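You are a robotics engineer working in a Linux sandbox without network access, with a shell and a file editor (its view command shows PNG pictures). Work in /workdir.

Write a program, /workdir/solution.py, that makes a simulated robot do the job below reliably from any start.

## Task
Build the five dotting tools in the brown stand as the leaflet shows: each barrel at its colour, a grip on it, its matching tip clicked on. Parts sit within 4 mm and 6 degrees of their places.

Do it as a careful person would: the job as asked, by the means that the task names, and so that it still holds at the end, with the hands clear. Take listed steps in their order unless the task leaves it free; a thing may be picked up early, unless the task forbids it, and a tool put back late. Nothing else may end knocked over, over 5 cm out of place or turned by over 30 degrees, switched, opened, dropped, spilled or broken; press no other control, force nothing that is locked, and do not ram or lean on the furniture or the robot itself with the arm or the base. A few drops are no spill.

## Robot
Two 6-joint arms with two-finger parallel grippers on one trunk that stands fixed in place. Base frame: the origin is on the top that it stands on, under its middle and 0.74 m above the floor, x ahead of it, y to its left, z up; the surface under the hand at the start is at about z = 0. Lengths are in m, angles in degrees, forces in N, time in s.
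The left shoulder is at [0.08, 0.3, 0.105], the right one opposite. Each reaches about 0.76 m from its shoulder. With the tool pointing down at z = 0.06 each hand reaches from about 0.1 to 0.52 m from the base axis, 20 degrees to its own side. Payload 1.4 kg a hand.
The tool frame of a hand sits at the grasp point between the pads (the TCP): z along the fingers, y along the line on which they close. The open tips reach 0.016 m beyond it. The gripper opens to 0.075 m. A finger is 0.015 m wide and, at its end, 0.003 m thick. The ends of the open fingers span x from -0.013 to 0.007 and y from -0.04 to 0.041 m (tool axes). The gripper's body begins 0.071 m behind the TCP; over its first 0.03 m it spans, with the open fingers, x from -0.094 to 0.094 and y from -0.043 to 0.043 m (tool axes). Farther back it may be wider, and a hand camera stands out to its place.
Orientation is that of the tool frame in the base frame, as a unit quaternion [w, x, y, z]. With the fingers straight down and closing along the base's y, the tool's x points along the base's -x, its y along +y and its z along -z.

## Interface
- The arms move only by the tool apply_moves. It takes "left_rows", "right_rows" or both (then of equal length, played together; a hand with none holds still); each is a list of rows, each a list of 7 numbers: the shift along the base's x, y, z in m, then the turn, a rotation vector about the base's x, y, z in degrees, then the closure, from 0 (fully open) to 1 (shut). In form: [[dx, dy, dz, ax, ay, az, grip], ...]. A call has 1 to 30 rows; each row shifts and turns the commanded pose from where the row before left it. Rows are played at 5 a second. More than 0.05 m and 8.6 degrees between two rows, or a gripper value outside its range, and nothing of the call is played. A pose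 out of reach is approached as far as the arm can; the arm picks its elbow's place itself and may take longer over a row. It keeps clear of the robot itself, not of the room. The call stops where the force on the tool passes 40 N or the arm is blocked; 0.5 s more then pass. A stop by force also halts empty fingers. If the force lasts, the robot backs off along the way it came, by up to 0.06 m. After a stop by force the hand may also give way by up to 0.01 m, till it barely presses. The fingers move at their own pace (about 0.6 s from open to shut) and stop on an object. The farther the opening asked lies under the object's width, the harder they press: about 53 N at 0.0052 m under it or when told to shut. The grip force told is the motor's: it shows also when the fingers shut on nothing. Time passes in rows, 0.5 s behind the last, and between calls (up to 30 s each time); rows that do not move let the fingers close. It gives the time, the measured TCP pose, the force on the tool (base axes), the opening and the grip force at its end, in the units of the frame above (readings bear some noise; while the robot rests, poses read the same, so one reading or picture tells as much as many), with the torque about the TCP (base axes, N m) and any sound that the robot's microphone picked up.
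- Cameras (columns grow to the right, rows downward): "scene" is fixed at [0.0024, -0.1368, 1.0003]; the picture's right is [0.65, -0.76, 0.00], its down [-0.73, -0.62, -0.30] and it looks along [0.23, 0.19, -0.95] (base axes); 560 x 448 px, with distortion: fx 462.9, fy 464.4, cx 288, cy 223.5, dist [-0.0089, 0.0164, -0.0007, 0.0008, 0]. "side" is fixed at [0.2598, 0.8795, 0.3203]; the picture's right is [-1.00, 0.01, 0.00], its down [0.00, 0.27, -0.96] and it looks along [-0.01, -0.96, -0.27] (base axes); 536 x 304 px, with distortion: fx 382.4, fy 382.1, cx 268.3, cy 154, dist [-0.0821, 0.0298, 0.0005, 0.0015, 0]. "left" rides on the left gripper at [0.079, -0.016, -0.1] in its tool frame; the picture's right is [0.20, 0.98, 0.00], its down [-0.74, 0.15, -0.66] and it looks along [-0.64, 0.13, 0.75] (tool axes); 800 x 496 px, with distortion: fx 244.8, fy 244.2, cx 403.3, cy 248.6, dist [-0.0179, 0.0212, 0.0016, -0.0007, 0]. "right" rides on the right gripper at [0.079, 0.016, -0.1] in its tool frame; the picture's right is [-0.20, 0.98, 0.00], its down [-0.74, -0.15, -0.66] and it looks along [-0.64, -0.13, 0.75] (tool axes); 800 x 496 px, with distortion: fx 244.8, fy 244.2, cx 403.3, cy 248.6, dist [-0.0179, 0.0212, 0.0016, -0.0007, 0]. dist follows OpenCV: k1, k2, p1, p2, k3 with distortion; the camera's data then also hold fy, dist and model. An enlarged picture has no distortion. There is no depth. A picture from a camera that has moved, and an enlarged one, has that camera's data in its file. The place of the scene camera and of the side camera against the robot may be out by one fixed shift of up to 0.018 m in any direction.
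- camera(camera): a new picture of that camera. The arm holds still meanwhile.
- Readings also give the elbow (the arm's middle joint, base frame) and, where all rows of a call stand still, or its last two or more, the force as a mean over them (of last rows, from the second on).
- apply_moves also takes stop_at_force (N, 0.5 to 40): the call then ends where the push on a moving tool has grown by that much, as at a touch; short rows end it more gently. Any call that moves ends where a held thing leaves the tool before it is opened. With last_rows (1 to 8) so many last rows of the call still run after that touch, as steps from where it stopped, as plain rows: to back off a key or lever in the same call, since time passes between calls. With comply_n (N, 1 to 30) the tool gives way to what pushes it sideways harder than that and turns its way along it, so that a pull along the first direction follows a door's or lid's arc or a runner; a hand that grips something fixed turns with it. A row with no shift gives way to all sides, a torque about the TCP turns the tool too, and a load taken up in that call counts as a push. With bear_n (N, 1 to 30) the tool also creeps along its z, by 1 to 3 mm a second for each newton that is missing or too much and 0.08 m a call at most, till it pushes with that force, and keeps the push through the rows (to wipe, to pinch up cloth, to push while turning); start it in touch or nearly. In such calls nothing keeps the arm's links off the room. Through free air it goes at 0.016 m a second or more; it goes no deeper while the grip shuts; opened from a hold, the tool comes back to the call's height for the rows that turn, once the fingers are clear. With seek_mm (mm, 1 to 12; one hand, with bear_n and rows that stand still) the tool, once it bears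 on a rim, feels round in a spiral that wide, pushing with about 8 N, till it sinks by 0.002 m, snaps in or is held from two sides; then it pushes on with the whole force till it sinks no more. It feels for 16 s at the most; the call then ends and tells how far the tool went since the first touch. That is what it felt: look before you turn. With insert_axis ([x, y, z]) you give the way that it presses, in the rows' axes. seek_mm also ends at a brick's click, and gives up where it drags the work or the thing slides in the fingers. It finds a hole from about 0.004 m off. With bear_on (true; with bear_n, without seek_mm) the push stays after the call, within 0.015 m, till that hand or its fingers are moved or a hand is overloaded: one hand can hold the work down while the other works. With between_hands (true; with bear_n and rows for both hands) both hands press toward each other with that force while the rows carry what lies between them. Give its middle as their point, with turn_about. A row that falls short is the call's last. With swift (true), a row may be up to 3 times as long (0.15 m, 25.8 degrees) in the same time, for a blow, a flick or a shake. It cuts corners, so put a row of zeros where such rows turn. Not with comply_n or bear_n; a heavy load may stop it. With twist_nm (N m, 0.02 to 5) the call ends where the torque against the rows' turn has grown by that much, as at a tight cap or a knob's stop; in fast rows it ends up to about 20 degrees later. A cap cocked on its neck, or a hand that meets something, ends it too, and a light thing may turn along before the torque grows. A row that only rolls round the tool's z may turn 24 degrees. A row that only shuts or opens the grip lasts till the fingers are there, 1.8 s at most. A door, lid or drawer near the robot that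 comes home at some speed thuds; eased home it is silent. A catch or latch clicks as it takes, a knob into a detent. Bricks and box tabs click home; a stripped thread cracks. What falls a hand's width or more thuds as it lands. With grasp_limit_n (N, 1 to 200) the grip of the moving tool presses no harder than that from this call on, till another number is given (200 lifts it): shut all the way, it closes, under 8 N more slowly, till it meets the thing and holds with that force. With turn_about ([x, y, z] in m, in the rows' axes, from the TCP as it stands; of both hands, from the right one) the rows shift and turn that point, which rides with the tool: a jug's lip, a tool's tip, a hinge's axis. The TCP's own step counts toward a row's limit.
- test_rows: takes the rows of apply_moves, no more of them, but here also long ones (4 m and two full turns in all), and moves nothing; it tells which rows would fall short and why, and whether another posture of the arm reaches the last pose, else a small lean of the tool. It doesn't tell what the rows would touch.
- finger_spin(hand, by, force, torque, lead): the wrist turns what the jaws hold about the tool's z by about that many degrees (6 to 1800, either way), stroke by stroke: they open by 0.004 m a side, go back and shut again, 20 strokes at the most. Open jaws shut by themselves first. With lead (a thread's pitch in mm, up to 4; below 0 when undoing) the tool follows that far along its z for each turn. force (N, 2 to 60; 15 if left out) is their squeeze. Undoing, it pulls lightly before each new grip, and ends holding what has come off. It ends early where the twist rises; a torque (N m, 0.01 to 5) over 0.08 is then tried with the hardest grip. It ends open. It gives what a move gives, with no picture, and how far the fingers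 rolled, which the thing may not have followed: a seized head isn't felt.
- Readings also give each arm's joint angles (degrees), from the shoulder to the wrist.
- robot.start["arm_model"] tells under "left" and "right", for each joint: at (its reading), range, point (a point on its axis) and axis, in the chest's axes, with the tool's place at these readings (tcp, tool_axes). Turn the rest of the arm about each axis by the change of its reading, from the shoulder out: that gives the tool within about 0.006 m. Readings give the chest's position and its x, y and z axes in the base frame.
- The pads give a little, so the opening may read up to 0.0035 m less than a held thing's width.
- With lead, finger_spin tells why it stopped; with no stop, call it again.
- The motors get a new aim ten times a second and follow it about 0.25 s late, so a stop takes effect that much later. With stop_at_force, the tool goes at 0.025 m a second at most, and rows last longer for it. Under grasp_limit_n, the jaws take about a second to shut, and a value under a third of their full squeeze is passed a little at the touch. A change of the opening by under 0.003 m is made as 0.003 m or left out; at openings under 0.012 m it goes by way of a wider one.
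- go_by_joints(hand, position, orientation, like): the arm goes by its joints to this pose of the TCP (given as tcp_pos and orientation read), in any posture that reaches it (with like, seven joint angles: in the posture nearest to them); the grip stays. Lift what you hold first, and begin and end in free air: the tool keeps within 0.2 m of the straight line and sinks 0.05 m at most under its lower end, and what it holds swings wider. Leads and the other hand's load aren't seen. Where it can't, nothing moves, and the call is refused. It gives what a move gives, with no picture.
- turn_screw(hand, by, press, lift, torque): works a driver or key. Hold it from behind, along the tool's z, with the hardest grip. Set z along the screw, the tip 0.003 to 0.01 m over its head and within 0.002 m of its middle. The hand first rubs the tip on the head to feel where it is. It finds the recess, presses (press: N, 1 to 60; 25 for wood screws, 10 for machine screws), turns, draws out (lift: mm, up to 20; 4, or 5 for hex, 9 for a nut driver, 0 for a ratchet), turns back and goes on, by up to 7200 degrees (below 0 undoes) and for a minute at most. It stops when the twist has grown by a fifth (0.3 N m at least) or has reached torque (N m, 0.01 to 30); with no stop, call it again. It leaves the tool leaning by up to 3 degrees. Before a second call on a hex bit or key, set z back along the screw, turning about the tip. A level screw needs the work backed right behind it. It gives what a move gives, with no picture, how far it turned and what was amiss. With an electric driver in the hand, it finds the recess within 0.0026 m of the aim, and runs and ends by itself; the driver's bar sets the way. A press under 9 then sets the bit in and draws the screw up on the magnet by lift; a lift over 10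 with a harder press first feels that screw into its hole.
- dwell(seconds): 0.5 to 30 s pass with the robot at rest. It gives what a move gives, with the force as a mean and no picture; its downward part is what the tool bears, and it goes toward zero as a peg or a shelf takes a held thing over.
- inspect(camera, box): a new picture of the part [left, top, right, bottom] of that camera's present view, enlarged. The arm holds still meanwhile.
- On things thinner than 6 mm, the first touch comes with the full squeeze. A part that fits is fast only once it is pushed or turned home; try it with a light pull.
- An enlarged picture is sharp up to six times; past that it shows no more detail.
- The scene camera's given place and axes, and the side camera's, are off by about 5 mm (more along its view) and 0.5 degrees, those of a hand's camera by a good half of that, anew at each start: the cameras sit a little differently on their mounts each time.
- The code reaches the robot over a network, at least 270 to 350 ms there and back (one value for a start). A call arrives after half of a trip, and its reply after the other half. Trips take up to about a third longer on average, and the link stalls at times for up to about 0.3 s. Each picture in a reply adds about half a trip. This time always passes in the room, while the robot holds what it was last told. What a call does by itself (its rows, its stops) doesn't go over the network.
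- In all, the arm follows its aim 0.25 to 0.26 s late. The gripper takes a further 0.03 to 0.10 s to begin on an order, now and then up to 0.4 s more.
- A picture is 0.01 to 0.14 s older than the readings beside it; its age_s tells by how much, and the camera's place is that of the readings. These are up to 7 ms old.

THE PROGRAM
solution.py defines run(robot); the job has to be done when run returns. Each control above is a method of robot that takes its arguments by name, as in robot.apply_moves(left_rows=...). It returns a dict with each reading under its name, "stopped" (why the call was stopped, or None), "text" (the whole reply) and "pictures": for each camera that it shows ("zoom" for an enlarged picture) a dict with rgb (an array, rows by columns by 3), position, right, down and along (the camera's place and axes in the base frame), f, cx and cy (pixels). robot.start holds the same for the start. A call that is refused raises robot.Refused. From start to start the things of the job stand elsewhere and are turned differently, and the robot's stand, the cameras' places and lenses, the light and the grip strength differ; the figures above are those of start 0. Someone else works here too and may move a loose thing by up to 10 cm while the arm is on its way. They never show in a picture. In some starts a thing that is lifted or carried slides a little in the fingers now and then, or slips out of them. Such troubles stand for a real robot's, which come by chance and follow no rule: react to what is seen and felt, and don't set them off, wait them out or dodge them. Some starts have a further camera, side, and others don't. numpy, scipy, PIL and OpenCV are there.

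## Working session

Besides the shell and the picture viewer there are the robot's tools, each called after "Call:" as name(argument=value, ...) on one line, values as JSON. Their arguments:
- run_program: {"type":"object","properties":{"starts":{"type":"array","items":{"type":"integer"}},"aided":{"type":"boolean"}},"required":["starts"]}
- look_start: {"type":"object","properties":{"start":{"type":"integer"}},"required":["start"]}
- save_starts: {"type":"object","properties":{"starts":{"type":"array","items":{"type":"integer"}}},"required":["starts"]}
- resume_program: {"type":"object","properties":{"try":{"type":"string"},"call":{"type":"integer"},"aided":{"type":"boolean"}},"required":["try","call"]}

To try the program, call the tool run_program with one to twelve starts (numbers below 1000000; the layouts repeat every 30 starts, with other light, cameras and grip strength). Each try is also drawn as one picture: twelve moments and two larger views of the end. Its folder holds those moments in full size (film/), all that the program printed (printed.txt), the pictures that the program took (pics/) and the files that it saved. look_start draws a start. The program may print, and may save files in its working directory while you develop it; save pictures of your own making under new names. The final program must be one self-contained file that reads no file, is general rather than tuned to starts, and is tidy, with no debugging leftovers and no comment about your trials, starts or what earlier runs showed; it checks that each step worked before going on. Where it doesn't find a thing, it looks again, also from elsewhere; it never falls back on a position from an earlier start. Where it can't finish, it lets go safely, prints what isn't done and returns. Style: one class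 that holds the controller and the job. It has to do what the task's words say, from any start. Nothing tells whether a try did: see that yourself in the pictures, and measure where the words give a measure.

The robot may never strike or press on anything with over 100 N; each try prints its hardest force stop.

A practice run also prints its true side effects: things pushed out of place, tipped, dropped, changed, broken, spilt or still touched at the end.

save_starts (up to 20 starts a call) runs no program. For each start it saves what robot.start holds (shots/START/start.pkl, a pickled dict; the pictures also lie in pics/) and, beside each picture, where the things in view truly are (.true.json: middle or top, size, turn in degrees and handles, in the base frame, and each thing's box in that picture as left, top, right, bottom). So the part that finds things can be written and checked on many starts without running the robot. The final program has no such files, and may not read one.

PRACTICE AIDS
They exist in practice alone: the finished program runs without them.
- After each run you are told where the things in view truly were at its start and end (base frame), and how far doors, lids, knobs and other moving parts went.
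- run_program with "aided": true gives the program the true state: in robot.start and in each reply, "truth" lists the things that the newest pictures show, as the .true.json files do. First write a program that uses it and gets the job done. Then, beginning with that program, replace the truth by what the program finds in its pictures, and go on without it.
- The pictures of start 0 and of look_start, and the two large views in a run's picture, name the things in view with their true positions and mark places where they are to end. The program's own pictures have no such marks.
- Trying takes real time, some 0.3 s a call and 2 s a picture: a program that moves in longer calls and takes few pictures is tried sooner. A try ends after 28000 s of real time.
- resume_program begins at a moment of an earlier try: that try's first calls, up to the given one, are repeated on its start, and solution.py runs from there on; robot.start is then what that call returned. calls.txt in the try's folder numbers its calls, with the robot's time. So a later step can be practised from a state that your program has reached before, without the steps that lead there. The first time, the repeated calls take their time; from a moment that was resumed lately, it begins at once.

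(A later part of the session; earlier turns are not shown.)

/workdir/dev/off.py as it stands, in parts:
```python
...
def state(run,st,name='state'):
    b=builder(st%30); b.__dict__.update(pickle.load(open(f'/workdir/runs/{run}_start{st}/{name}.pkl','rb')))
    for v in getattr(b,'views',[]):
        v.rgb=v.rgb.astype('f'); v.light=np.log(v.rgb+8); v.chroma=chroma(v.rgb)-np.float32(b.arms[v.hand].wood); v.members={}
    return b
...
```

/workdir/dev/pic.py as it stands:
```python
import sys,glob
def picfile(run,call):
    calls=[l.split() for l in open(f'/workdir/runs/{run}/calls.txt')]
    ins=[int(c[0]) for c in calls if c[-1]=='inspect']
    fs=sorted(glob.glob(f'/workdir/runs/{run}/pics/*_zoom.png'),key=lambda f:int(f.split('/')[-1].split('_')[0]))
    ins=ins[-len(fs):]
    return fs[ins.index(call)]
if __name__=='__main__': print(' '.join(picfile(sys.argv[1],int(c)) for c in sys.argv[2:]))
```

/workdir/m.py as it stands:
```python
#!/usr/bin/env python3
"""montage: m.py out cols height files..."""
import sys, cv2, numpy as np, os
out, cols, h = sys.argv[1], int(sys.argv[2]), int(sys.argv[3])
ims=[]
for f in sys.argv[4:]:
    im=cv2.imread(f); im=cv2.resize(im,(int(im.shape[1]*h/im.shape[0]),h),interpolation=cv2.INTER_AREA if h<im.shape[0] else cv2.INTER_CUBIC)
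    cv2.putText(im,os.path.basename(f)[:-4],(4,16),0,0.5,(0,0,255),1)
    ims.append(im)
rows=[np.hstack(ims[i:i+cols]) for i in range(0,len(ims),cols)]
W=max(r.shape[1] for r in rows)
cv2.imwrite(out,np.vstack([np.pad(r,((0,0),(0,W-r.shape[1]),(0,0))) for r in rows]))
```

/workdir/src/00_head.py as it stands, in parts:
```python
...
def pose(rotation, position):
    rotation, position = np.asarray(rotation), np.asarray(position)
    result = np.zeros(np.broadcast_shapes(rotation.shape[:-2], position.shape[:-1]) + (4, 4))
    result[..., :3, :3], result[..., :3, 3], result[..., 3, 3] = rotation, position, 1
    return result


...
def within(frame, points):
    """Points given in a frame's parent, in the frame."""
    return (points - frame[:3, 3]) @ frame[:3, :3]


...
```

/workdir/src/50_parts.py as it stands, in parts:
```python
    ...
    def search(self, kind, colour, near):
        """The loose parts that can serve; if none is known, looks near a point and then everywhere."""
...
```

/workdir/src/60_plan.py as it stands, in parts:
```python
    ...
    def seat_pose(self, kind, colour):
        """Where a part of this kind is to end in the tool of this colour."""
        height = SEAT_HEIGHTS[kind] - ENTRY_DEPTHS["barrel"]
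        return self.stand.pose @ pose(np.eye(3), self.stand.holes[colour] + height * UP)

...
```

```bash
cd /workdir && sed -n 484,512p runs/024_start10/notes.txt | cut -c1-250; echo ======; sed -n 596,660p runs/024_start28/notes.txt | cut -c1-230
```

```text
ADVANCE tip green call 447
  #448 t=669.9 r n=26 d=[ 51.7 404.4  87.1] w=[ 82.5 -51.1  43. ] g=1.00  p [264.2  -0.  160.2] dr [ 75.7 -40.2 -36.6] F [0.0, -1.2, -0.1] o 0.0126 55.6   
  #449 t=671.5 l n=1 d=[0. 0. 0.] w=[0. 0. 0.] g=0.00  p [250.3  70.7 200.1] dr [-0.2 -0.5 -0.1] F [-1.7, 0.3, -0.1] o 0.0747 0.0   
  #450 t=674.0 l n=8 d=[-35.7  -6.4  15.3] w=[-35.9 -16.1 -30.3] g=0.00  p [215.   63.  214.6] dr [-34.3 -15.3 -31.3] F [0.7, -0.8, 2.0] o 0.0747 0.0   
    fit98 pics [451, 452] ['tip', 'barrel'] support [[0.73, 0.8], [0.85, 0.96]] [-1.29  1.98  0.25] [ 0.39 -0.13  0.  ] | [ 0.94  0.67 -0.32] [ 0.09 -0.5   0.  ] | [-1.29  1.32 -1.21] [0.24 0.46 0.  ] 0.4s
  >> off [ 0.71 -0.15 28.23] tilt [-0.87  0.33] seat [266.25   7.16 122.  ] [ 0.52 -0.25] sup [[0.73, 0.8], [0.85, 0.96]] sd [0.3  0.19 0.2 ]
  #453 t=676.8 r n=2 d=[ -0.7   0.2 -18.7] w=[ 0.3  0.9 -0. ] g=1.00  p [264.   -0.1 140.5] dr [ 0.3  0.6 -0.2] F [-0.3, 0.1, 1.6] o 0.0126 55.6   
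    fit99 pics [454, 455] ['tip', 'barrel'] support [[0.8, 0.91], [0.66, 0.96]] [ 0.75 -0.31  0.69] [-0.05 -0.01  0.05] | [0.19 0.41 0.7 ] [ 0.09 -0.37  0.01] | [-0.07  0.57 -0.53] [0.35 0.38 0.  ] 0.4s
  >> off [0.   0.32 8.8 ] tilt [-0.53  0.07] seat [266.93   7.05 122.68] [ 0.43 -0.36] sup [[0.8, 0.91], [0.66, 0.96]] sd [0.47 0.28 0.36]
  #456 t=679.8 r n=3 d=[ 0.   0.  -6.3] w=[-0. -0. -0.] g=1.00  p [264.7   0.9 138.9] dr [ 1.1 -0.4 -0.1] F [-1.4, -0.9, 2.1] o 0.0126 56.6   
  #457 t=681.4 r n=3 d=[ -1.4  -3.7 -20.5] w=[-5.  2. -0.] g=1.00  p [265.    3.2 136.6] dr [-0.9  0.5  0. ] F [1.9, 0.6, 5.1] o 0.0126 55.8   
    fit100 pics [458, 459] ['tip', 'barrel'] support [[0.66, 0.87], [0.6, 0.71]] [-0.5   0.36 -0.78] [ 0.22 -0.25 -0.01] | [0.21 0.12 0.02] [ 0.14 -0.14 -0.  ] | [-0.41  1.36 -0.01] [-0.72  1.03  0.01] 0.4s
  >> off [-0.35  1.04  4.43] tilt [-1.24 -1.36] seat [268.45   9.66 123.17] [1.09 0.71] sup [[0.66, 0.87], [0.6, 0.71]] sd [0.58 0.35 0.44]
  #460 t=684.4 r n=3 d=[ 1.4  3.7 20.5] w=[ 5. -2.  0.] g=1.00  p [264.2   0.8 137.5] dr [ 0.9 -0.1 -0. ] F [0.5, 0.2, 2.8] o 0.0126 56.0   
  #461 t=685.7 r n=1 d=[0. 0. 0.] w=[0. 0. 0.] g=0.65  p [263.6   0.3 134.8] dr [-0.7  0.2  0.2] F [0.7, -0.2, 1.7] o 0.0255 0.1   
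  #462 t=687.4 r n=4 d=[ 0. -0. 55.] w=[-0.  0. -0.] g=0.65  p [262.2   1.5 189.1] dr [0. 0. 0.] F [0.8, 0.3, -2.3] o 0.0255 0.0   
    fit101 pics [463, 464] ['tip', 'barrel'] support [[0.94, 0.29], [0.9, 0.41]] [-0.28  0.09  0.38] [-0.03  0.01 -0.02] | [-1.16 -1.61 -0.39] [ 1.82 -0.88 -0.02] | [-2.23 -2.9   0.  ] [-0.02 -0.    0.  ] 0.4s
  >> off [-0.1  -0.02  5.06] tilt [-1.18 -3.39] seat [266.35   6.9  123.21] [0.06 0.01] sup [[0.94, 0.29], [0.9, 0.41]] sd [0.37 0.21 0.12]
    fit102 pics [465, 466] ['tip', 'barrel'] support [[0.94, 0.29], [0.91, 0.4]] [-0.39  0.26  0.44] [-0.03  0.03 -0.03] | [-1.2  -1.71 -0.41] [ 1.8  -0.84 -0.01] | [-2.29 -3.05  0.  ] [-0.04 -0.    0.  ] 0.4s
  >> off [-0.08 -0.    5.04] tilt [-1.15 -3.39] seat [266.29   6.78 123.21] [0.06 0.03] sup [[0.94, 0.29], [0.91, 0.4]] sd [0.4  0.23 0.13]
  #467 t=693.7 l n=11 d=[106.2  -4.3 -26.9] w=[34.4 19.6 43.6] g=0.00  p [320.3  58.7 188.7] dr [35.7 20.1 41.1] F [-2.5, 2.7, -2.4] o 0.0747 0.1   
    fit103 pics [468, 469] ['tip', 'barrel'] support [[0.95, 0.29], [0.86, 0.34]] [0.33 1.29 0.58] [ 0.04 -0.11  0.05] | [-1.01 -1.96 -0.31] [ 1.66 -0.47 -0.01] | [-2.5  -3.65  0.  ] [-0.19  0.11  0.  ] 0.4s
  >> off [0.09 0.07 5.15] tilt [-0.89 -3.4 ] seat [266.3    6.45 123.21] [0.17 0.18] sup [[0.95, 0.29], [0.86, 0.34]] sd [0.36 0.2  0.12]
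    fit104 pics [470, 471] ['tip', 'barrel'] support [[0.94, 0.29], [0.85, 0.46]] [0.32 1.43 0.76] [ 0.04 -0.08  0.06] | [-1.01 -1.99 -0.34] [ 1.65 -0.44 -0.  ] | [-2.49 -3.67  0.  ] [-0.17  0.09  0.  ] 0.4s
  >> off [0.13 0.09 5.12] tilt [-0.84 -3.37] seat [266.26   6.4  123.21] [0.15 0.16] sup [[0.94, 0.29], [0.85, 0.46]] sd [0.39 0.22 0.13]
SETBACK 471 the tip is not on the green tool
  #472 t=698.3 r n=1 d=[0. 0. 0.] w=[0. 0. 0.] g=0.00  p [262.7   0.4 189.5] dr [-0.4  0.1 -0. ] F [1.0, 0.2, -1.0] o 0.0747 0.1   
  #473 t=701.2 l n=10 d=[ 11.2 271.8  32.8] w=[-0.5 -2.3 39.9] g=0.00  p [333.8 333.4 220.7] dr [-0.4 -2.5 40. ] F [0.6, -0.2, -0.5] o 0.0747 0.2   
  #474 t=707.1 r n=20 d=[-40.4  -8.2 -78.9] w=[-123.8    5.2   51.6] g=0.00  p [224.2  -6.3 110.5] dr [-116.6    4.6   64.6] F [-1.7, -3.8, -1.0] o 0.0747 0.2   
======
    fit121 pics [553] ['tip'] support [[0.73]] [ 0.73 -0.67 -0.07] [-0.75 -1.14 -0.96] 0.1s
  in hand: pitch 75.3 depth 4.8 (4.0) height 8.4 (10.5)
ADVANCE tip blue call 553
  #554 t=806.3 r n=18 d=[-14.1 164.3  78.6] w=[   3.2 -104.7   51.6] g=1.00  p [259.5 -92.  163.6] dr [  14.7 -105.1   46.8] F [1.2, 0.5, 1.6] o 0.0128 57.7   
  #555 t=808.7 l n=7 d=[ -9.7 -87.1  -7.9] w=[ 13.5  10.1 -39.5] g=0.00  p [257.8 -37.5 159.5] dr [ 12.4   8.9 -39.8] F [-1.6, 1.4, -1.4] o 0.0749 0.0   
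    fit122 pics [556, 557] ['tip', 'barrel'] support [[0.9, 0.72], [0.9, 0.91]] [0.45 0.39 0.25] [-0.03  0.    0.06] | [0.88 1.19 1.48] [ 1.06 -1.43  0.02] | [-0.02  2.07 -0.35] [0.31 0.65 0.  ] 0.4s
  >> off [ 0.89  1.71 29.65] tilt [-1.42 -0.63] seat [265.92 -85.54 122.99] [ 0.73 -0.33] sup [[0.9, 0.72], [0.9, 0.91]] sd [0.56 0.46 0.24]
  #558 t=811.4 r n=2 d=[ -0.8  -1.4 -19.8] w=[-0.6  1.4  0. ] g=1.00  p [259. -94. 144.] dr [-0.9  1.  -0.3] F [-0.1, 0.1, -0.5] o 0.0128 58.4   
    fit123 pics [559, 560] ['tip', 'barrel'] support [[0.83, 0.81], [0.93, 0.82]] [ 0.22 -0.46 -0.23] [ 0.07 -0.15  0.01] | [-0.53 -0.5  -0.03] [-0.04  0.35 -0.01] | [-0.7  -0.42 -0.84] [ 0.22  0.59 -0.  ] 0.3s
  >> off [-0.39 -0.05 10.09] tilt [0.04 0.28] seat [266.38 -86.41 122.5 ] [ 0.67 -0.25] sup [[0.83, 0.81], [0.93, 0.82]] sd [0.49 0.37 0.23]
  #561 t=814.2 r n=3 d=[ 0.   0.  -7.6] w=[0. 0. 0.] g=1.00  p [262.  -93.1 141. ] dr [ 1.2 -0.8 -0.1] F [-1.0, -0.4, 2.6] o 0.0128 57.8   
  #562 t=815.7 r n=3 d=[ -6.6  -7.1 -20.1] w=[-4.   3.4  0.2] g=1.00  p [261.3 -95.2 136.3] dr [-1.   0.8  0.3] F [0.1, 2.1, 5.2] o 0.0128 58.2   
    fit124 pics [563, 564] ['tip', 'barrel'] support [[0.83, 0.61], [0.87, 0.71]] [-0.27  0.12 -3.14] [ 0.41 -0.09  0.  ] | [ 0.19  0.2  -0.41] [ 0.84 -0.87  0.01] | [-0.26 -0.91 -0.  ] [-0.01  0.9  -0.  ] 0.4s
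  >> off [ 0.64 -0.13  1.14] tilt [-1.1  -1.07] seat [267.83 -87.33 123.33] [ 0.98 -0.01] sup [[0.83, 0.61], [0.87, 0.71]] sd [0.84 0.6  0.5 ]
  #565 t=818.5 r n=3 d=[ 6.6  7.1 20.1] w=[ 4.  -3.4 -0.2] g=1.00  p [261.4 -94.8 139.9] dr [ 1.  -0.7 -0. ] F [-0.6, -0.9, -0.8] o 0.0128 58.3   
  #566 t=819.8 r n=1 d=[0. 0. 0.] w=[0. 0. 0.] g=0.65  p [259.7 -95.4 135.2] dr [-0.9  0.6 -0. ] F [-0.4, -0.9, -0.7] o 0.0259 0.0   
  #567 t=821.7 r n=4 d=[-0.3 -0.4 54.8] w=[-0.  0.  0.] g=0.65  p [260.6 -98.  189.4] dr [0. 0. 0.] F [0.0, -0.9, -2.1] o 0.0259 0.1   
    fit125 pics [568, 569] ['tip', 'barrel'] support [[0.86, 0.29], [0.87, 0.43]] [-0.83  0.6   3.01] [-0.25 -0.13 -0.08] | [-3.97  0.15  0.21] [-0.15 -0.94 -0.04] | [-3.36  0.3   0.  ] [-0.15  0.06  0.  ] 0.4s
  >> off [0.04 0.   5.15] tilt [-1.88 -2.09] seat [264.7  -86.75 123.35] [0.14 0.13] sup [[0.86, 0.29], [0.87, 0.43]] sd [0.35 0.26 0.06]
    fit126 pics [570, 571] ['tip', 'barrel'] support [[0.87, 0.27], [0.88, 0.5]] [-0.94  0.89  3.03] [-0.24 -0.09 -0.08] | [-4.06  0.18  0.13] [-0.15 -0.91 -0.04] | [-3.38  0.3   0.  ] [-0.15  0.02  0.  ] 0.5s
  >> off [0.05 0.04 5.06] tilt [-1.82 -2.09] seat [264.61 -86.75 123.35] [0.11 0.13] sup [[0.87, 0.27], [0.88, 0.5]] sd [0.38 0.28 0.06]
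  #572 t=827.2 l n=8 d=[-29.8 -10.1  23.3] w=[-3.5 -3.  26.3] g=0.00  p [228.9 -47.8 182.9] dr [-0.1 -2.5 26.2] F [0.0, -0.2, 0.2] o 0.0749 0.1   
    fit127 pics [573, 574] ['tip', 'barrel'] support [[0.88, 0.28], [0.91, 0.42]] [-1.8   0.33 -0.36] [ 0.14 -0.05 -0.12] | [-4.07  0.11  0.16] [-0.5  -0.46 -0.02] | [-3.78  0.16  0.  ] [-0.23  0.24  0.  ] 0.4s
  >> off [ 0.01 -0.04  5.1 ] tilt [-1.59 -1.82] seat [264.61 -86.75 123.35] [0.32 0.21] sup [[0.88, 0.28], [0.91, 0.42]] sd [0.36 0.25 0.05]
    fit128 pics [575, 576] ['tip', 'barrel'] support [[0.82, 0.27], [0.91, 0.48]] [-1.86  0.39 -0.37] [ 0.15 -0.02 -0.12] | [-4.12  0.1   0.12] [-0.47 -0.33 -0.02] | [-3.79  0.09  0.  ] [-0.24  0.24  0.  ] 0.4s
  >> off [-0.02 -0.01  5.05] tilt [-1.44 -1.86] seat [264.59 -86.8  123.34] [0.32 0.22] sup [[0.82, 0.27], [0.91, 0.48]] sd [0.39 0.28 0.06]
SETBACK 576 the tip is not on the blue tool
  #577 t=831.7 r n=1 d=[0. 0. 0.] w=[0. 0. 0.] g=0.00  p [ 261.3 -100.3  189.6] dr [-0.4 -0.3 -0.6] F [0.7, -0.7, 0.2] o 0.0742 0.0   
  #578 t=836.3 l n=16 d=[103.2 375.   35.9] w=[20.8 28.2 53.1] g=0.00  p [331.2 324.6 215.7] dr [14.  29.3 55.1] F [1.8, 0.5, 1.6] o 0.0749 0.1   
  #579 t=841.7 r n=22 d=[-41.4  24.7 -70.2] w=[-121.2  -20.7   86.6] g=0.00  p [217.6 -70.2 119.2] dr [-115.2  -34.    89.6] F [0.5, -1.2, -0.4] o 0.0742 0.0   
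  detect pic 580 blt:1.00 put:0.99
ADVANCE tip blue call 580
TAKE right blue tip [235.   -83.7   68.63] [-0.  0.  1.] cost 0.49 grasp pitch 62 direct
  #581 t=846.9 r n=1 d=[0. 0. 0.] w=[0. 0. 0.] g=0.65  p [218.5 -70.2 119.3] dr [-0.1 -0.1 -0. ] F [-0.8, 0.0, 0.9] o 0.0262 0.0   
  #582 t=852.2 r n=21 d=[ 11.3 -21.7   8.6] w=[107.7  31.3 -84.7] g=0.65  p [229.9 -92.1 126.8] dr [ 97.4  38.6 -92.3] F [-1.3, 1.3, -1.4] o 0.0262 0.0   
  detect pic 583 put:0.99
  #584 t=854.7 r n=1 d=[0. 0. 0.] w=[0. 0. 0.] g=0.00  p [229.9 -92.3 126.3] dr [0.1 0.  0.1] F [-0.6, -0.4, 0.1] o 0.0749 0.0   
  #585 t=860.3 r n=22 d=[-33.2 -42.3 -38.9] w=[-100.5  -24.7   90.2] g=0.00  p [ 196.4 -134.7   88.8] dr [-92.5 -35.4  94.4] F [0.2, -1.6, 0.0] o 0.0749 0.0   
  detect pic 586 put:0.94
  REPLAN
ADVANCE tip blue call 586
  #587 t=865.2 r n=3 d=[-8.8 -5.3 26.3] w=[-0.  -2.6  8.2] g=0.00  p [ 188.3 -139.3  114.1] dr [-0.  -2.4  8.1] F [0.4, 0.3, 0.0] o 0.0749 0.0   
  detect pic 588 blt:0.61 put:0.93
TAKE right blue tip [232.51 -89.07  61.37] [-0. -0.  1.] cost 0.6 grasp pitch 62 direct
  #589 t=870.5 r n=1 d=[0. 0. 0.] w=[0. 0. 0.] g=0.65  p [ 187.9 -139.2  114.6] dr [-0.1  0.   0.1] F [0.2, -0.5, 0.3] o 0.0259 0.0   
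  #590 t=876.3 r n=24 d=[37.9 44.8  5.1] w=[127.1  15.1 -93.2] g=0.65  p [225.2 -96.6 119.4] dr [ 106.6   28.7 -112.3] F [-0.4, 1.1, 1.1] o 0.0259 0.0   
  detect pic 591 blt:0.61 put:0.93
  #592 t=879.9 r n=3 d=[  0.7   2.5 -34.6] w=[ 0.2 -0.2  0.2] g=0.65 {'stop_at_force': 15} p [224.8 -93.5  84.4] dr [0.2 0.1 0.1] F [0.2, -0.1, 1.3] o 0.0259 0.0   
    fit129 pics [593] ['tip'] support [[0.34]] [12.18 -2.13  1.46] [0.14 0.08 0.55] 0.1s
SETBACK 593 the blue tip is not where it was
  #594 t=882.2 r n=4 d=[-0.2 -0.5 55. ] w=[-0.  0.  0.] g=0.65  p [226.8 -93.2 140.8] dr [ 0.3 -0.  -0. ] F [-0.6, -0.8, -1.6] o 0.0259 0.1   
  #595 t=883.6 r n=1 d=[0. 0. 0.] w=[0. 0. 0.] g=0.00  p [227.  -93.6 141.9] dr [ 0.3 -0.2 -0.1] F [-0.8, 0.7, 1.2] o 0.0749 0.1   
  #596 t=890.4 r n=24 d=[ 27.3 -54.8 -39.5] w=[ 47.2 101.7 -59.1] g=0.00  p [ 252.7 -148.1  102.3] dr [ 34.1  95.2 -76.3] F [-0.4, 1.3, 1.5] o 0.0749 0.0   
  detect pic 597 blt:0.79 put:0.90
ADVANCE tip blue call 597
TAKE right blue tip [234.68 -89.31  61.37] [ 0. -0.  1.] cost 0.6 grasp pitch 62 direct
  #598 t=894.0 r n=1 d=[0. 0. 0.] w=[0. 0. 0.] g=0.65  p [ 254.3 -147.5  101.7] dr [-0.  -0.3  0. ] F [-0.2, 0.1, -0.1] o 0.0259 0.3   
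  #599 t=899.2 r n=20 d=[-26.3  52.9  18.1] w=[ -23.2 -102.    72.4] g=0.65  p [225.8 -95.8 119. ] dr [-34.6 -94.3  76.3] F [0.7, 1.8, 0.4] o 0.0259 0.0   
  detect pic 600 blt:0.79 put:0.90
  #601 t=902.6 r n=3 d=[  2.3   1.5 -34.2] w=[ 0.  -0.3  0.6] g=0.65 {'stop_at_force': 15} p [229.3 -95.5  85.1] dr [-0.3 -0.4  0.6] F [0.1, 0.0, 1.4] o 0.0259 0.1   
    fit130 pics [602] ['tip'] support [[0.36]] [ 2.66 -4.44  0.68] [-0.01 -0.02 -0.05] 0.1s
SETBACK 602 the blue tip is not where it was
  #603 t=905.0 r n=4 d=[-0.2 -0.5 55. ] w=[-0.  0.  0.] g=0.65  p [227.7 -94.1 139.1] dr [-0.  -0.1  0.4] F [2.1, 0.0, -1.8] o 0.0259 0.1   
  #604 t=906.8 r n=1 d=[0. 0. 0.] w=[0. 0. 0.] g=0.00  p [227.7 -94.4 138.9] dr [ 0.3 -0.1 -0.3] F [1.0, -0.4, -0.1] o 0.0746 0.1   
  #605 t=912.5 r n=24 d=[-24.2  -3.2 -25.5] w=[-111.3  -31.1  112.3] g=0.00  p [204.4 -98.  114.5] dr [-102.6  -34.7  118.8] F [-0.1, -3.3, -1.3] o 0.0746 0.0   
```

```bash
cd /workdir && grep "#310 " runs/024_start19/notes.txt | cut -c100-900; sed -n 296,318p runs/024_start19/notes.txt | cut -c1-220; python3 m.py v/a.png 1 400 runs/024_start19/fit066.jpg runs/024_start8/fit096.jpg
```

```text
4.8 -14.7  80.8] F [-0.2, 0.0, -1.8] o 0.0747 0.0  {'left hand out of reach, approached as far as the arm can': "row 21 (row 21: the arm can't take that pose from this posture; short by 0.019 m and 4.0 degrees)"} 
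TAKE right white grip [ 279.84 -240.47   14.62] [ 0. -0.  1.] cost 0.1 grasp pitch 30 direct
  #280 t=426.8 r n=16 d=[   7.8 -389.7  -96.1] w=[  0.1   0.4 -49.3] g=0.65  p [ 278.4 -244.6   77.2] dr [ -0.2   0.1 -49.3] F [1.1, 1.3, 1.0] o 0.0258 0.0   
  detect pic 281 whg:0.84 grt:1.00 ret:0.93 blt:1.00 whg:0.83 yet:0.96 put:0.93
  #282 t=429.6 r n=2 d=[  0.7   1.3 -26. ] w=[ 0.1  0.1 -0. ] g=0.65 {'stop_at_force': 15} p [ 278.6 -242.9   51.4] dr [ 0.2  0.2 -0.1] F [0.0, -0.3, 0.1] o 0.0258 0.0   
    fit60 pics [283] ['grip'] support [[0.84]] [-2.03  0.69 -0.13] [ 0.13  0.08 -0.96] 0.1s
  #284 t=432.0 r n=3 d=[ -1.5   0.2 -20.3] w=[-0.  0.  0.] g=0.65 {'stop_at_force': 12} p [ 277.1 -242.6   31.1] dr [ 0.1 -0.   0.2] F [0.8, -1.2, 1.6] o 0.0258 0.2   
  #285 t=433.3 r n=1 d=[0. 0. 0.] w=[0. 0. 0.] g=1.00  p [ 276.6 -242.7   30.3] dr [0. 0. 0.] F [0.9, 0.7, 0.8] o 0.0129 52.0   
  #286 t=434.9 r n=4 d=[-0.1 -0.  54.9] w=[-0.  0. -0.] g=1.00  p [ 277.6 -242.2   85.1] dr [-0.  -0.   0.1] F [-0.2, -0.5, -1.1] o 0.0129 51.4   
    fit61 pics [287] ['grip'] support [[0.97]] [ 0.57 -0.14 -0.58] [-0.2   0.33  0.01] 0.1s
  in hand: pitch 30.4 depth 5.8 (8.0) height 17.8 (20.0)
ADVANCE grip blue call 287
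  #288 t=439.0 r n=13 d=[ -8.2 342.   87.3] w=[ 0.3 -0.7 39.1] g=1.00  p [269.3  99.9 171.6] dr [ 0.8 -0.7 38.6] F [-1.5, -1.7, 0.2] o 0.0129 51.9   
  #289 t=441.4 l n=6 d=[ -81.3 -109.   -46.7] w=[  1.8   1.  -32.9] g=0.00  p [219.6 167.9 160.4] dr [  2.    0.4 -33.1] F [0.5, 1.4, 1.1] o 0.0747 0.1   
    fit62 pics [290, 291] ['grip', 'barrel'] support [[0.95, 0.81], [0.91, 0.88]] [ 0.88 -0.63  0.18] [ 0.04 -0.34  0.  ] | [-0.47 -1.11  0.24] [0.1  0.14 0.  ] | [ 1.17 -0.36 -0.77] [0.11 0.25 0.  ] 0.4s
  >> off [-2.44 -0.34 56.26] tilt [ 0.15 -0.41] seat [266.39 111.06  91.84] [ 0.27 -0.11] sup [[0.95, 0.81], [0.91, 0.88]] sd [0.24 0.3  0.2 ]
  #292 t=444.1 r n=2 d=[  2.3   0.6 -16.1] w=[-0.4 -0.1  0. ] g=1.00  p [271.3 100.2 154.6] dr [-0.8 -0.  -0.1] F [1.5, 1.9, 1.7] o 0.0129 52.0   
    fit63 pics [293, 294] ['grip', 'barrel'] support [[0.99, 0.74], [0.77, 0.88]] [ 0.83 -0.62  0.23] [ 0.02 -0.17  0.02] | [ 0.12 -0.18  0.03] [-0.08 -0.04  0.01] | [ 0.3   0.05 -0.25] [ 0.23  0.22 -0.  ] 0.4s
  >> off [-0.96 -0.3  38.56] tilt [0.14 0.54] seat [267.14 110.74  92.36] [ 0.24 -0.23] sup [[0.99, 0.74], [0.77, 0.88]] sd [0.2  0.25 0.16]
  #295 t=446.6 r n=1 d=[0.9 0.1 1.3] w=[ 0.5 -0.1 -0. ] g=1.00  p [272.1 100.3 155.8] dr [ 0.2 -0.1  0.4] F [2.7, 5.2, 1.3] o 0.0129 52.3   
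    fit64 pics [296, 297] ['grip', 'barrel'] support [[0.96, 0.74], [0.84, 0.9]] [-0.05 -0.25 -0.02] [-0.02 -0.07 -0.03] | [ 0.07  0.33 -0.07] [ 0.23 -0.12 -0.01] | [-0.63  0.47 -0.11] [ 0.24  0.17 -0.  ] 0.4s
  >> off [ 0.25  0.23 39.61] tilt [-0.03  0.12] seat [266.89 110.75  92.5 ] [ 0.19 -0.23] sup [[0.96, 0.74], [0.84, 0.9]] sd [0.21 0.26 0.17]
  #298 t=449.5 r n=3 d=[ 0.   0.  -6.6] w=[ 0. -0. -0.] g=1.00  p [272.5 100.  149.8] dr [ 0.1 -0.  -0.3] F [2.5, 3.6, 1.6] o 0.0129 52.0   
    fit65 pics [299, 300] ['grip', 'barrel'] support [[0.98, 0.81], [0.8, 0.89]] [ 0.    0.1  -0.11] [-0.02  0.03  0.01] | [-0.03 -0.1  -0.09] [-0.   -0.02  0.  ] | [-0.3   0.45 -0.17] [0.27 0.34 0.  ] 0.4s
```

View /workdir/v/a.png

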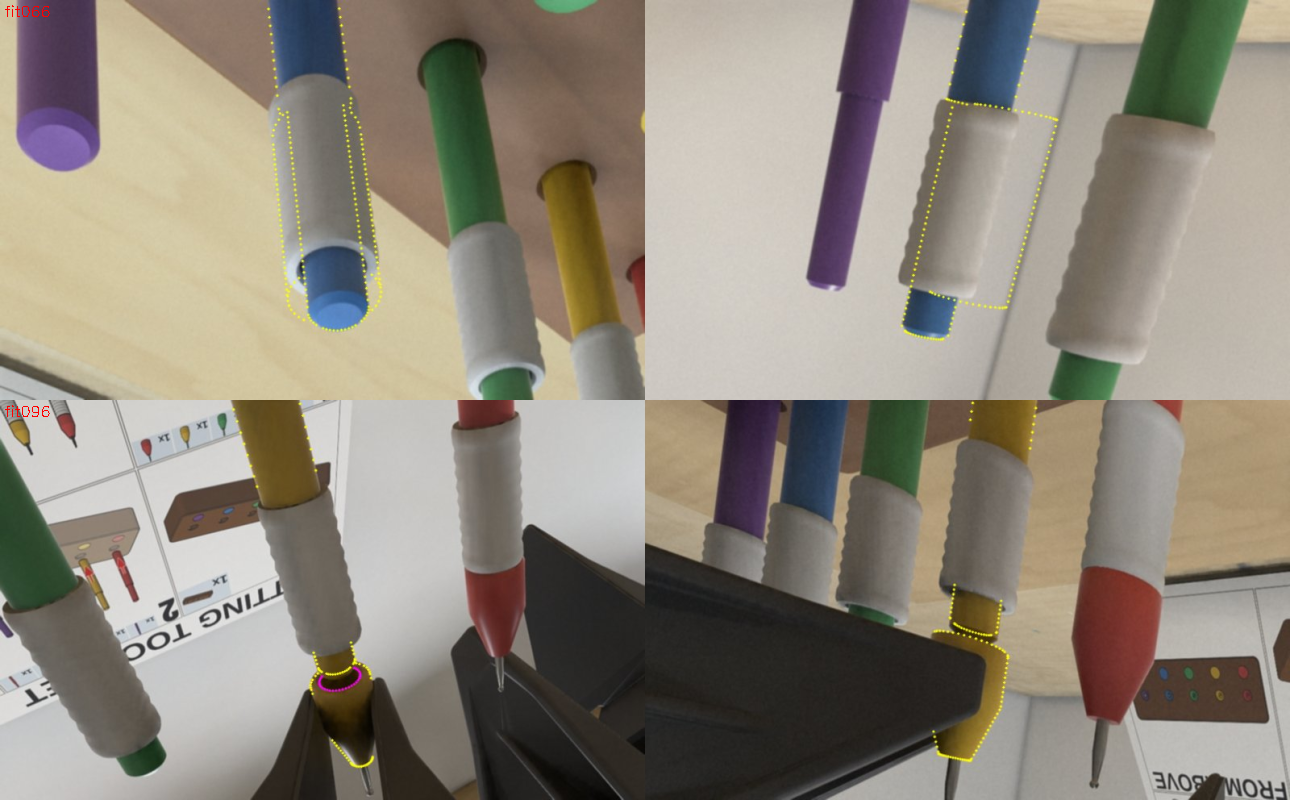

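```bash
cd /workdir && cat dev/c7.py | head -40; cat > dev/w3.py <<'EOF'
import sys; __name__='x'
exec(open('/workdir/dev/c7.py').read())
b=state('024',8,'st426')
for p in b.parts:
    if p.seat: print(p.kind,p.seat,within(b.seat_pose(p.kind,p.seat),p.pose[:3,3])*1000,p.pose[:3,2])
EOF
python3 dev/w3.py
```

```text
exec(open('/workdir/dev/off.py').read())
def setread(b,hand,T):
    x,y,z,w=Rotation.from_matrix(T[:3,:3]).as_quat(); b.readings[hand+'_orientation']=[w,x,y,z]; b.readings[hand+'_tcp_pos']=T[:3,3]
def recal(run,st,verbose=True):
    b=builder(st%30); fs=iter(sorted(glob.glob(f'/workdir/runs/{run}_start{st}/pics/*_zoom.png'),key=lambda f:int(f.split('/')[-1].split('_')[0]))); cur=[None]; V=[]
    def nxt(hand,first=False):
        p=loadpic(next(fs)); cur[0]=p
        if not first: setread(b,hand,b.read_camera(p)@np.linalg.inv(b.arms[hand].read_mount))
    b.travel=lambda hand,g,**k: nxt(hand)
    b.viewpoint=lambda *a,**k: 0
    def photo(hand,*a):
        if cur[0] is None: nxt(hand,True)
        p,cur[0]=cur[0],None; return b.make_view(hand,p)
    b.photograph=photo
    ss=b.sight_stand
    def sight(*a):
        v=ss(*a); V.append(v); return v
    b.sight_stand=sight; b.calibrate()
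    if verbose:
        for v in V:
            if v is None: print('none'); continue
            cam,terms,noise=b.camera_model(v.hand,v.joints); t=twist_between(cam,b.stand.pose@v.on_stand)
            print(v.hand,(v.joints/DEG).round(),'res',t[:3]*1000,t[3:]/DEG,'sd',np.sqrt(np.diag(v.doubt))[:3]*1000)
        for a in b.arms.values(): print((a.errors-ERROR_MEANS)/ERROR_SIZES)
    return b,V
if __name__=='__main__':
    for a in sys.argv[1:]:
        run,st=a.split(':'); print(a); recal(run,int(st))
barrel purple [-0.  0. -0.] [ 0. -0.  1.]
barrel blue [0. 0. 0.] [ 0. -0.  1.]
barrel green [0. 0. 0.] [ 0. -0.  1.]
barrel yellow [0. 0. 0.] [ 0. -0.  1.]
barrel red [0. 0. 0.] [ 0. -0.  1.]
grip red [-0.34  0.07 -0.86] [ 0.01 -0.01  1.  ]
grip yellow [-0.14  0.55 -0.64] [-0.   -0.01  1.  ]
grip green [ 0.11  0.17 -0.62] [ 0.   -0.01  1.  ]
grip blue [-0.03  0.21 -0.73] [-0.   -0.01  1.  ]
grip purple [-0.23 -0.12 -3.24] [0.01 0.   1.  ]
tip red [ 0.12 -0.1  -1.2 ] [0.01 0.   1.  ]
```

```bash
cd /workdir && python3 -c "
import cv2,numpy as np
a=cv2.imread('runs/024_start8/fit096.jpg'); 
cv2.imwrite('v/a.png',np.hstack([cv2.resize(a[0:400,250:550],None,fx=2,fy=2),cv2.resize(a[0:400,1100:1400],None,fx=2,fy=2)]))"; cat dev/off.py
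```

```text
import glob,pickle,json,sys,time
exec(''.join(open(f).read() for f in sorted(glob.glob('/workdir/src/[0-8]*.py'))))
np.set_printoptions(precision=2,suppress=True,linewidth=200)
def loadpic(f):
    d=json.load(open(f[:-4]+'.json')); d['rgb']=cv2.imread(f)[:,:,::-1].copy(); return d
def builder(start):
    return DottingToolBuilder(Record(start=pickle.load(open(f'/workdir/shots/{start}/start.pkl','rb'))))
def zooms(d,b):
    log=[json.loads(l) for l in open(d+'/log.jsonl')]; zs=[l for l in log if l['call']=='inspect']
    for f,l in zip(sorted(glob.glob(d+'/pics/*_zoom.png')),zs):
        b.readings.update(l['r']); yield l['args']['camera'],loadpic(f)
def overlay(b,view,bodies,k=1):
    o=cv2.resize(view.rgb[:,:,::-1].astype('uint8'),None,fx=k,fy=k,interpolation=cv2.INTER_CUBIC)
    for body in bodies:
        for e in b.edges(view,body):
            for p in e.pixels: cv2.circle(o,tuple(((p+.5)*k*8-4).astype(int).tolist()),8,(0,255,255) if e.look!='dark' else (255,0,255),-1,cv2.LINE_AA,3)
    return o
def tile(ims,cols,w=600,out='/workdir/v/a.png'):
    h=int(w*.62); ims=[cv2.resize(i,(w,h),interpolation=cv2.INTER_AREA) for i in ims]; ims+=[np.zeros_like(ims[0])]*(-len(ims)%cols)
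    cv2.imwrite(out,np.vstack([np.hstack(ims[i:i+cols]) for i in range(0,len(ims),cols)]))
def state(run,st,name='state'):
    b=builder(st%30); b.__dict__.update(pickle.load(open(f'/workdir/runs/{run}_start{st}/{name}.pkl','rb')))
    for v in getattr(b,'views',[]):
        v.rgb=v.rgb.astype('f'); v.light=np.log(v.rgb+8); v.chroma=chroma(v.rgb)-np.float32(b.arms[v.hand].wood); v.members={}
    return b
def truth(st):
    T={}
    for f in glob.glob(f'/workdir/shots/{st}/pics/*.true.json'):
        for t in json.load(open(f))['things']: T[(t['name'],tuple(t['centre']))]=t
    return list(T.values())
def truepart(t):
    n=t['name']; kind=[k for k in PROFILES if k in n][0]; col=n.split()[0]
    ti=t['tilt']*DEG; y=(t['yaw']-(90 if kind=='barrel' else 0))*DEG
    ax=np.array([np.sin(ti)*np.cos(y),np.sin(ti)*np.sin(y),np.cos(ti)])
    return Record(kind=kind,colour=col,sightings=[],seat=None,pose=pose_along(ax,t['centre']-ax*t['size'][2]/2))
def trueparts(st): return [truepart(t) for t in truth(st) if any(k in t['name'] for k in PROFILES)]
sys.path.insert(0,'/workdir/dev')
from pic import picfile
def viewof(b,run,st,call,hand):
    v=b.make_view(hand,loadpic(picfile(f'{run}_start{st}',call))); v.hands=[(b.seen_tool(v),b.opening(hand))]; return v
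```

View /workdir/v/a.png

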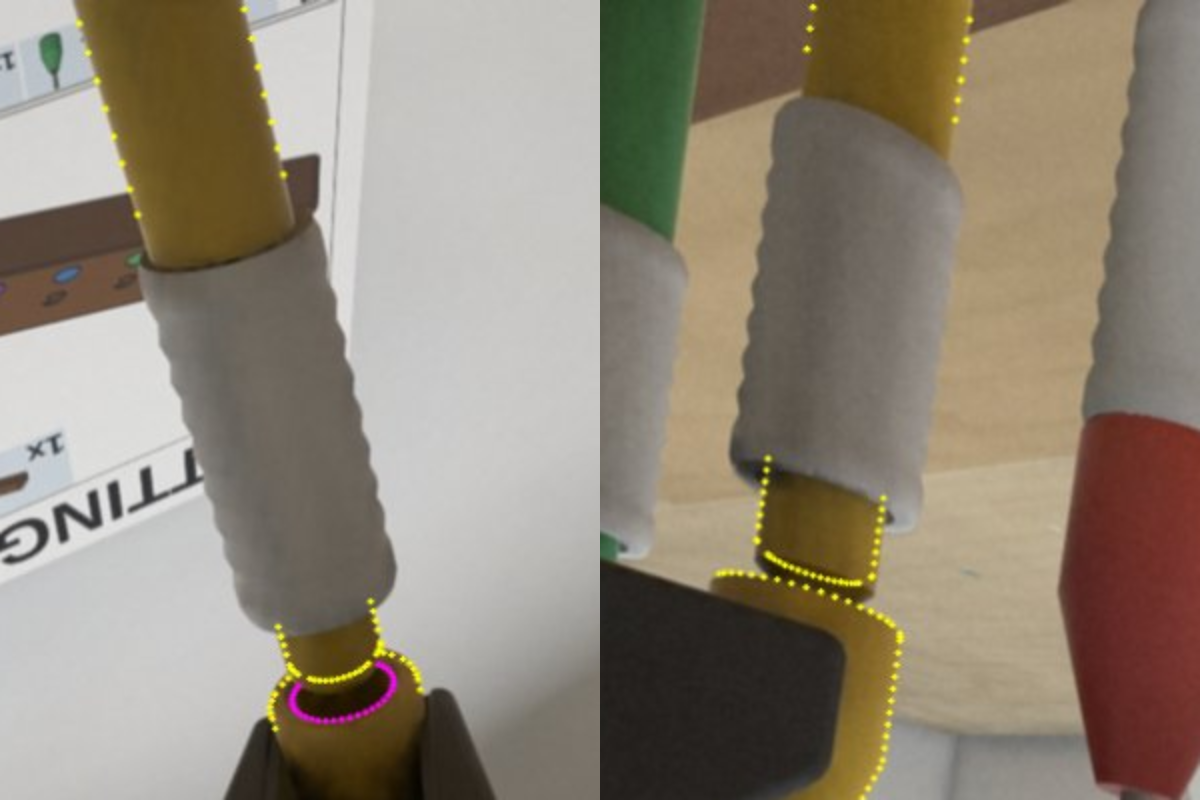

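```bash
cd /workdir && cat > dev/w4.py <<'EOF'
import glob,re,ast,numpy as np,sys
rows=[]
for f in sorted(glob.glob('runs/02[2-9]_start*/notes.txt')+glob.glob('runs/019_start*/notes.txt')):
    L=open(f).read().split('\n')
    for i,l in enumerate(L):
        if l.startswith('  >> off'):
            s=np.array(ast.literal_eval(re.search(r'sup (\[\[.*\]\])',l).group(1)))
            m=re.search(r"(fit\d+) pics (\[.*?\]) (\[.*?\])",L[i-1])
            bad=s[0,0]<.2 or s[1].min()<.35 or s.max(0).min()<.6
            rows.append((f.split('/')[1],m.groups(),s,bad,l[9:l.index('tilt')]))
print(len(rows),sum(r[3] for r in rows))
for r in rows:
    if r[3] or r[2].max(0).min()<.66: print(r[0],*r[1],r[2].tolist(),r[4],'BAD' if r[3] else '')
EOF
python3 dev/w4.py
```

```text
1179 43
019_start4 fit55 [266, 267] ['grip', 'barrel'] [[0.57, 0.91], [0.47, 0.15]] [-0.09  0.06  2.3 ]  BAD
019_start4 fit77 [349, 350] ['grip', 'barrel'] [[0.41, 0.47], [0.33, 0.25]] [-0.05 -0.23 14.85]  BAD
019_start4 fit89 [404, 405] ['tip', 'barrel'] [[0.53, 0.9], [0.64, 1.0]] [-0.07 -0.37  5.12]  
019_start5 fit39 [202, 203] ['grip', 'barrel'] [[0.78, 0.89], [0.77, 0.3]] [ 2.13 -1.78 57.72]  BAD
019_start5 fit40 [204, 205] ['grip', 'barrel'] [[0.78, 0.9], [0.8, 0.3]] [ 2.14 -1.82 57.76]  BAD
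019_start5 fit43 [215, 216] ['grip', 'barrel'] [[0.92, 0.85], [0.38, 0.1]] [ 0.18  1.22 37.53]  BAD
019_start5 fit45 [220, 221] ['grip', 'barrel'] [[0.9, 0.87], [0.36, 0.08]] [ 1.25  2.1  41.  ]  BAD
019_start5 fit47 [225, 226] ['grip', 'barrel'] [[0.92, 0.87], [0.21, 0.04]] [-0.02 -0.82 37.95]  BAD
019_start5 fit49 [230, 231] ['grip', 'barrel'] [[0.9, 0.86], [0.4, 0.1]] [ 1.47  2.04 40.37]  BAD
019_start5 fit51 [235, 236] ['grip', 'barrel'] [[0.93, 0.83], [0.41, 0.1]] [ 0.48  0.04 37.48]  BAD
019_start5 fit53 [240, 241] ['grip', 'barrel'] [[0.92, 0.83], [0.35, 0.06]] [ 0.87  1.   33.13]  BAD
019_start5 fit55 [249, 250] ['grip', 'barrel'] [[0.89, 0.96], [0.55, 0.06]] [ 0.04 -0.04 -0.19]  BAD
019_start5 fit56 [251, 252] ['grip', 'barrel'] [[0.78, 1.0], [0.68, 0.0]] [ 0.12  0.06 -0.37]  BAD
019_start5 fit57 [254, 255] ['grip', 'barrel'] [[0.88, 1.0], [0.29, 0.03]] [ 0.56  0.86 -1.08]  BAD
022_start5 fit43 [213, 214] ['grip', 'barrel'] [[0.79, 0.87], [0.62, 0.19]] [-0.93 -1.14 39.37]  BAD
022_start5 fit44 [215, 216] ['grip', 'barrel'] [[0.72, 0.86], [0.67, 0.26]] [-0.94 -1.19 39.38]  BAD
022_start5 fit46 [224, 225] ['grip', 'barrel'] [[0.88, 0.88], [0.28, 0.04]] [-0.13  1.42 56.13]  BAD
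022_start5 fit48 [229, 230] ['grip', 'barrel'] [[0.88, 0.87], [0.38, 0.07]] [ 0.83  1.3  37.39]  BAD
022_start5 fit49 [231, 232] ['grip', 'barrel'] [[0.75, 0.55], [0.27, 0.76]] [-2.41 -4.12 41.4 ]  BAD
022_start5 fit63 [291, 292] ['grip', 'barrel'] [[0.89, 0.84], [0.81, 0.04]] [ 1.21  1.93 31.08]  BAD
022_start5 fit69 [314, 315] ['grip', 'barrel'] [[0.93, 0.85], [0.17, 0.02]] [ 1.23  0.65 38.69]  BAD
022_start5 fit71 [319, 320] ['grip', 'barrel'] [[0.94, 0.86], [0.2, 0.02]] [ 1.39  1.03 32.92]  BAD
022_start5 fit76 [339, 340] ['grip', 'barrel'] [[0.84, 0.9], [0.35, 0.02]] [ 1.24  1.32 55.37]  BAD
022_start5 fit78 [344, 345] ['grip', 'barrel'] [[0.95, 0.88], [0.07, 0.02]] [-0.5   0.85 38.86]  BAD
022_start5 fit80 [349, 350] ['grip', 'barrel'] [[0.89, 0.89], [0.14, 0.01]] [ 0.44  1.43 39.91]  BAD
022_start5 fit82 [354, 355] ['grip', 'barrel'] [[0.94, 0.87], [0.1, 0.01]] [ 0.47  1.22 38.53]  BAD
022_start5 fit84 [359, 360] ['grip', 'barrel'] [[0.92, 0.85], [0.17, 0.0]] [ 0.87  0.76 33.43]  BAD
022_start5 fit86 [368, 369] ['grip', 'barrel'] [[0.86, 0.97], [0.18, 0.01]] [ 0.64  0.41 -0.17]  BAD
022_start5 fit134 [595, 596] ['tip', 'barrel'] [[0.6, 0.86], [0.43, 0.94]] [ 0.2  -0.15  4.85]  
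024_start10 fit101 [463, 464] ['tip', 'barrel'] [[0.94, 0.29], [0.9, 0.41]] [-0.1  -0.02  5.06]  BAD
024_start10 fit102 [465, 466] ['tip', 'barrel'] [[0.94, 0.29], [0.91, 0.4]] [-0.08 -0.    5.04]  BAD
024_start10 fit103 [468, 469] ['tip', 'barrel'] [[0.95, 0.29], [0.86, 0.34]] [0.09 0.07 5.15]  BAD
024_start10 fit104 [470, 471] ['tip', 'barrel'] [[0.94, 0.29], [0.85, 0.46]] [0.13 0.09 5.12]  BAD
024_start10 fit112 [589, 590] ['tip', 'barrel'] [[0.76, 0.01], [0.9, 0.34]] [ 8.07  3.99 24.08]  BAD
024_start10 fit113 [591, 592] ['tip', 'barrel'] [[0.76, 0.0], [0.94, 0.41]] [ 4.1  13.38 25.35]  BAD
024_start10 fit116 [600, 601] ['tip', 'barrel'] [[0.59, 0.73], [0.63, 0.73]] [-0.19 -0.92  8.94]  
024_start10 fit117 [603, 604] ['tip', 'barrel'] [[0.52, 0.82], [0.65, 0.69]] [0.2  0.19 8.03]  
024_start19 fit66 [306, 307] ['grip', 'barrel'] [[0.66, 0.43], [0.65, 0.59]] [4.02 4.77 0.16]  BAD
024_start19 fit67 [308, 309] ['grip', 'barrel'] [[0.51, 0.47], [0.62, 0.59]] [3.91 4.72 0.08]  BAD
024_start19 fit108 [514, 515] ['tip', 'barrel'] [[0.9, 0.62], [0.99, 0.45]] [0.04 0.05 6.  ]  
024_start28 fit125 [568, 569] ['tip', 'barrel'] [[0.86, 0.29], [0.87, 0.43]] [0.04 0.   5.15]  BAD
024_start28 fit126 [570, 571] ['tip', 'barrel'] [[0.87, 0.27], [0.88, 0.5]] [0.05 0.04 5.06]  BAD
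024_start28 fit127 [573, 574] ['tip', 'barrel'] [[0.88, 0.28], [0.91, 0.42]] [ 0.01 -0.04  5.1 ]  BAD
024_start28 fit128 [575, 576] ['tip', 'barrel'] [[0.82, 0.27], [0.91, 0.48]] [-0.02 -0.01  5.05]  BAD
024_start28 fit135 [650, 651] ['tip', 'barrel'] [[0.83, 0.09], [0.93, 0.0]] [ 0.35  2.11 28.13]  BAD
024_start28 fit136 [652, 653] ['tip', 'barrel'] [[0.81, 0.2], [0.96, 0.02]] [13.42  4.25 28.93]  BAD
024_start8 fit96 [436, 437] ['tip', 'barrel'] [[0.5, 0.52], [0.97, 0.45]] [ 0.08 -0.2  10.95]  BAD
024_start8 fit97 [438, 439] ['tip', 'barrel'] [[0.57, 0.52], [0.93, 0.52]] [ 0.03 -0.2  11.27]  BAD
```

```bash
cd /workdir && sed -n 928,950p runs/024_start10/notes.txt | cut -c1-230; grep TRUE runs/024_start10/notes.txt | grep -i "green\|stand" | cut -c1-150; ls runs/024_start10/*.pkl | tail -12; cat >> dev/w4.py <<'EOF'
S=np.array([r[2] for r in rows if not r[3]])
for i in (0,1):
    for j in (0,1): print(i,j,np.sort(S[:,i,j])[:14])
EOF
python3 dev/w4.py | tail -4
```

```text
  #835 t=1511.0 r n=13 d=[-177.7  149.2 -111.6] w=[ 30.7  53.8 -55.6] g=0.00  p [ 154.4 -181.   108.3] dr [ 29.   47.1 -62.2] F [1.6, -1.5, 1.8] o 0.0747 0.1   
  detect pic 836 
  #837 t=1516.9 r n=17 d=[198.2  75.2  15.4] w=[  5.9  -1.4 -20.9] g=0.00  p [ 352.3 -106.3  121.9] dr [  3.2   0.5 -24.3] F [-2.4, -0.1, -0.9] o 0.0747 0.0   
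  detect pic 838 
  #839 t=1522.7 r n=15 d=[ -20.5 -223.3   97.2] w=[-49.2 -52.9  73.9] g=0.00  p [ 332.3 -328.   219.7] dr [-42.4 -44.1  82.5] F [-0.7, 0.2, -1.3] o 0.0747 0.0   
  #840 t=1528.5 l n=21 d=[233.7  -7.7  31.4] w=[ 25.6 -27.6 -69. ] g=0.00  p [377.7  27.8 137.7] dr [ 21.5  -4.5 -83.2] F [-1.7, 3.5, -1.4] o 0.0747 0.0   
  detect pic 841 grt:0.94
TAKE left green tip [410.09  89.44  15.38] [ 0.24  0.94 -0.24] cost 0.66 grasp pitch 103 STAGED
  #842 t=1531.6 l n=1 d=[0. 0. 0.] w=[0. 0. 0.] g=0.65  p [378.5  28.  137. ] dr [0.1 0.  0.1] F [0.1, -0.8, 0.9] o 0.0259 0.0   
  #843 t=1533.9 l n=7 d=[ 27.2  61.4 -51.7] w=[-23.6  15.3  35.3] g=0.65  p [405.6  90.9  85.4] dr [-23.3  15.2  35.1] F [-2.5, 0.7, -0.7] o 0.0259 0.2   
  detect pic 844 
  #845 t=1536.1 l n=1 d=[0. 0. 0.] w=[0. 0. 0.] g=0.00  p [405.9  90.4  85.8] dr [-0.  -0.2  0.2] F [-0.2, 0.3, -0.2] o 0.0751 0.0   
  #846 t=1538.7 l n=8 d=[-16.5 -10.3  33.3] w=[ 18.8 -15.4 -46.3] g=0.00  p [388.7  79.8 118.7] dr [ 18.5 -14.3 -46.6] F [1.9, -3.4, 1.2] o 0.0751 0.2   
  detect pic 847 grt:0.74
  REPLAN
ADVANCE tip green call 847
SETBACK 847 no hand can get at a tip for the green tool
  #848 t=1542.1 l n=3 d=[14.2 45.  16.7] w=[ 1.8 -3.9 -0.7] g=0.00  p [403.1 123.8 137.2] dr [ 1.4 -4.1 -0.8] F [2.1, -2.4, 1.2] o 0.0751 0.0   
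  detect pic 849 grt:0.84
  #850 t=1548.7 l n=22 d=[-175.3 -185.5   27.7] w=[-101.    15.5   91.3] g=0.00  p [228.9 -61.1 163.5] dr [-80.    0.5 110.9] F [0.0, 0.7, -0.5] o 0.0751 0.2   
    fit149 pics [851] ['barrel'] support [[0.91]] [ 0.55 -1.57 -0.01] [ 0.15  0.26 -0.  ] 0.1s
    fit150 pics [851] ['barrel'] support [[0.85]] [ 0.93 -2.38 -0.01] [ 0.1   0.35 -0.  ] 0.1s
    fit151 pics [851] ['barrel'] support [[0.87]] [ 1.84 -2.39  0.7 ] [ 0.03  0.37 -0.  ] 0.1s
TRUE green ball tip [0.449, 0.132, 0.014] tilt 67 z [-0.002, 0.03]
TRUE green tool barrel [0.264, -0.022, 0.075] tilt 0 z [0.019, 0.131]
runs/024_start10/st705.pkl
runs/024_start10/st745.pkl
runs/024_start10/st77.pkl
runs/024_start10/st786.pkl
runs/024_start10/st826.pkl
runs/024_start10/st847.pkl
runs/024_start10/st855.pkl
runs/024_start10/st857.pkl
runs/024_start10/st858.pkl
runs/024_start10/st859.pkl
runs/024_start10/st86.pkl
runs/024_start10/st860.pkl
0 0 [0.35 0.39 0.42 0.48 0.49 0.51 0.52 0.52 0.52 0.52 0.53 0.53 0.53 0.53]
0 1 [0. 0. 0. 0. 0. 0. 0. 0. 0. 0. 0. 0. 0. 0.]
1 0 [0.43 0.44 0.45 0.48 0.49 0.49 0.49 0.5  0.5  0.5  0.51 0.52 0.53 0.53]
1 1 [0.35 0.36 0.39 0.41 0.45 0.49 0.51 0.53 0.53 0.54 0.57 0.57 0.58 0.58]
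```

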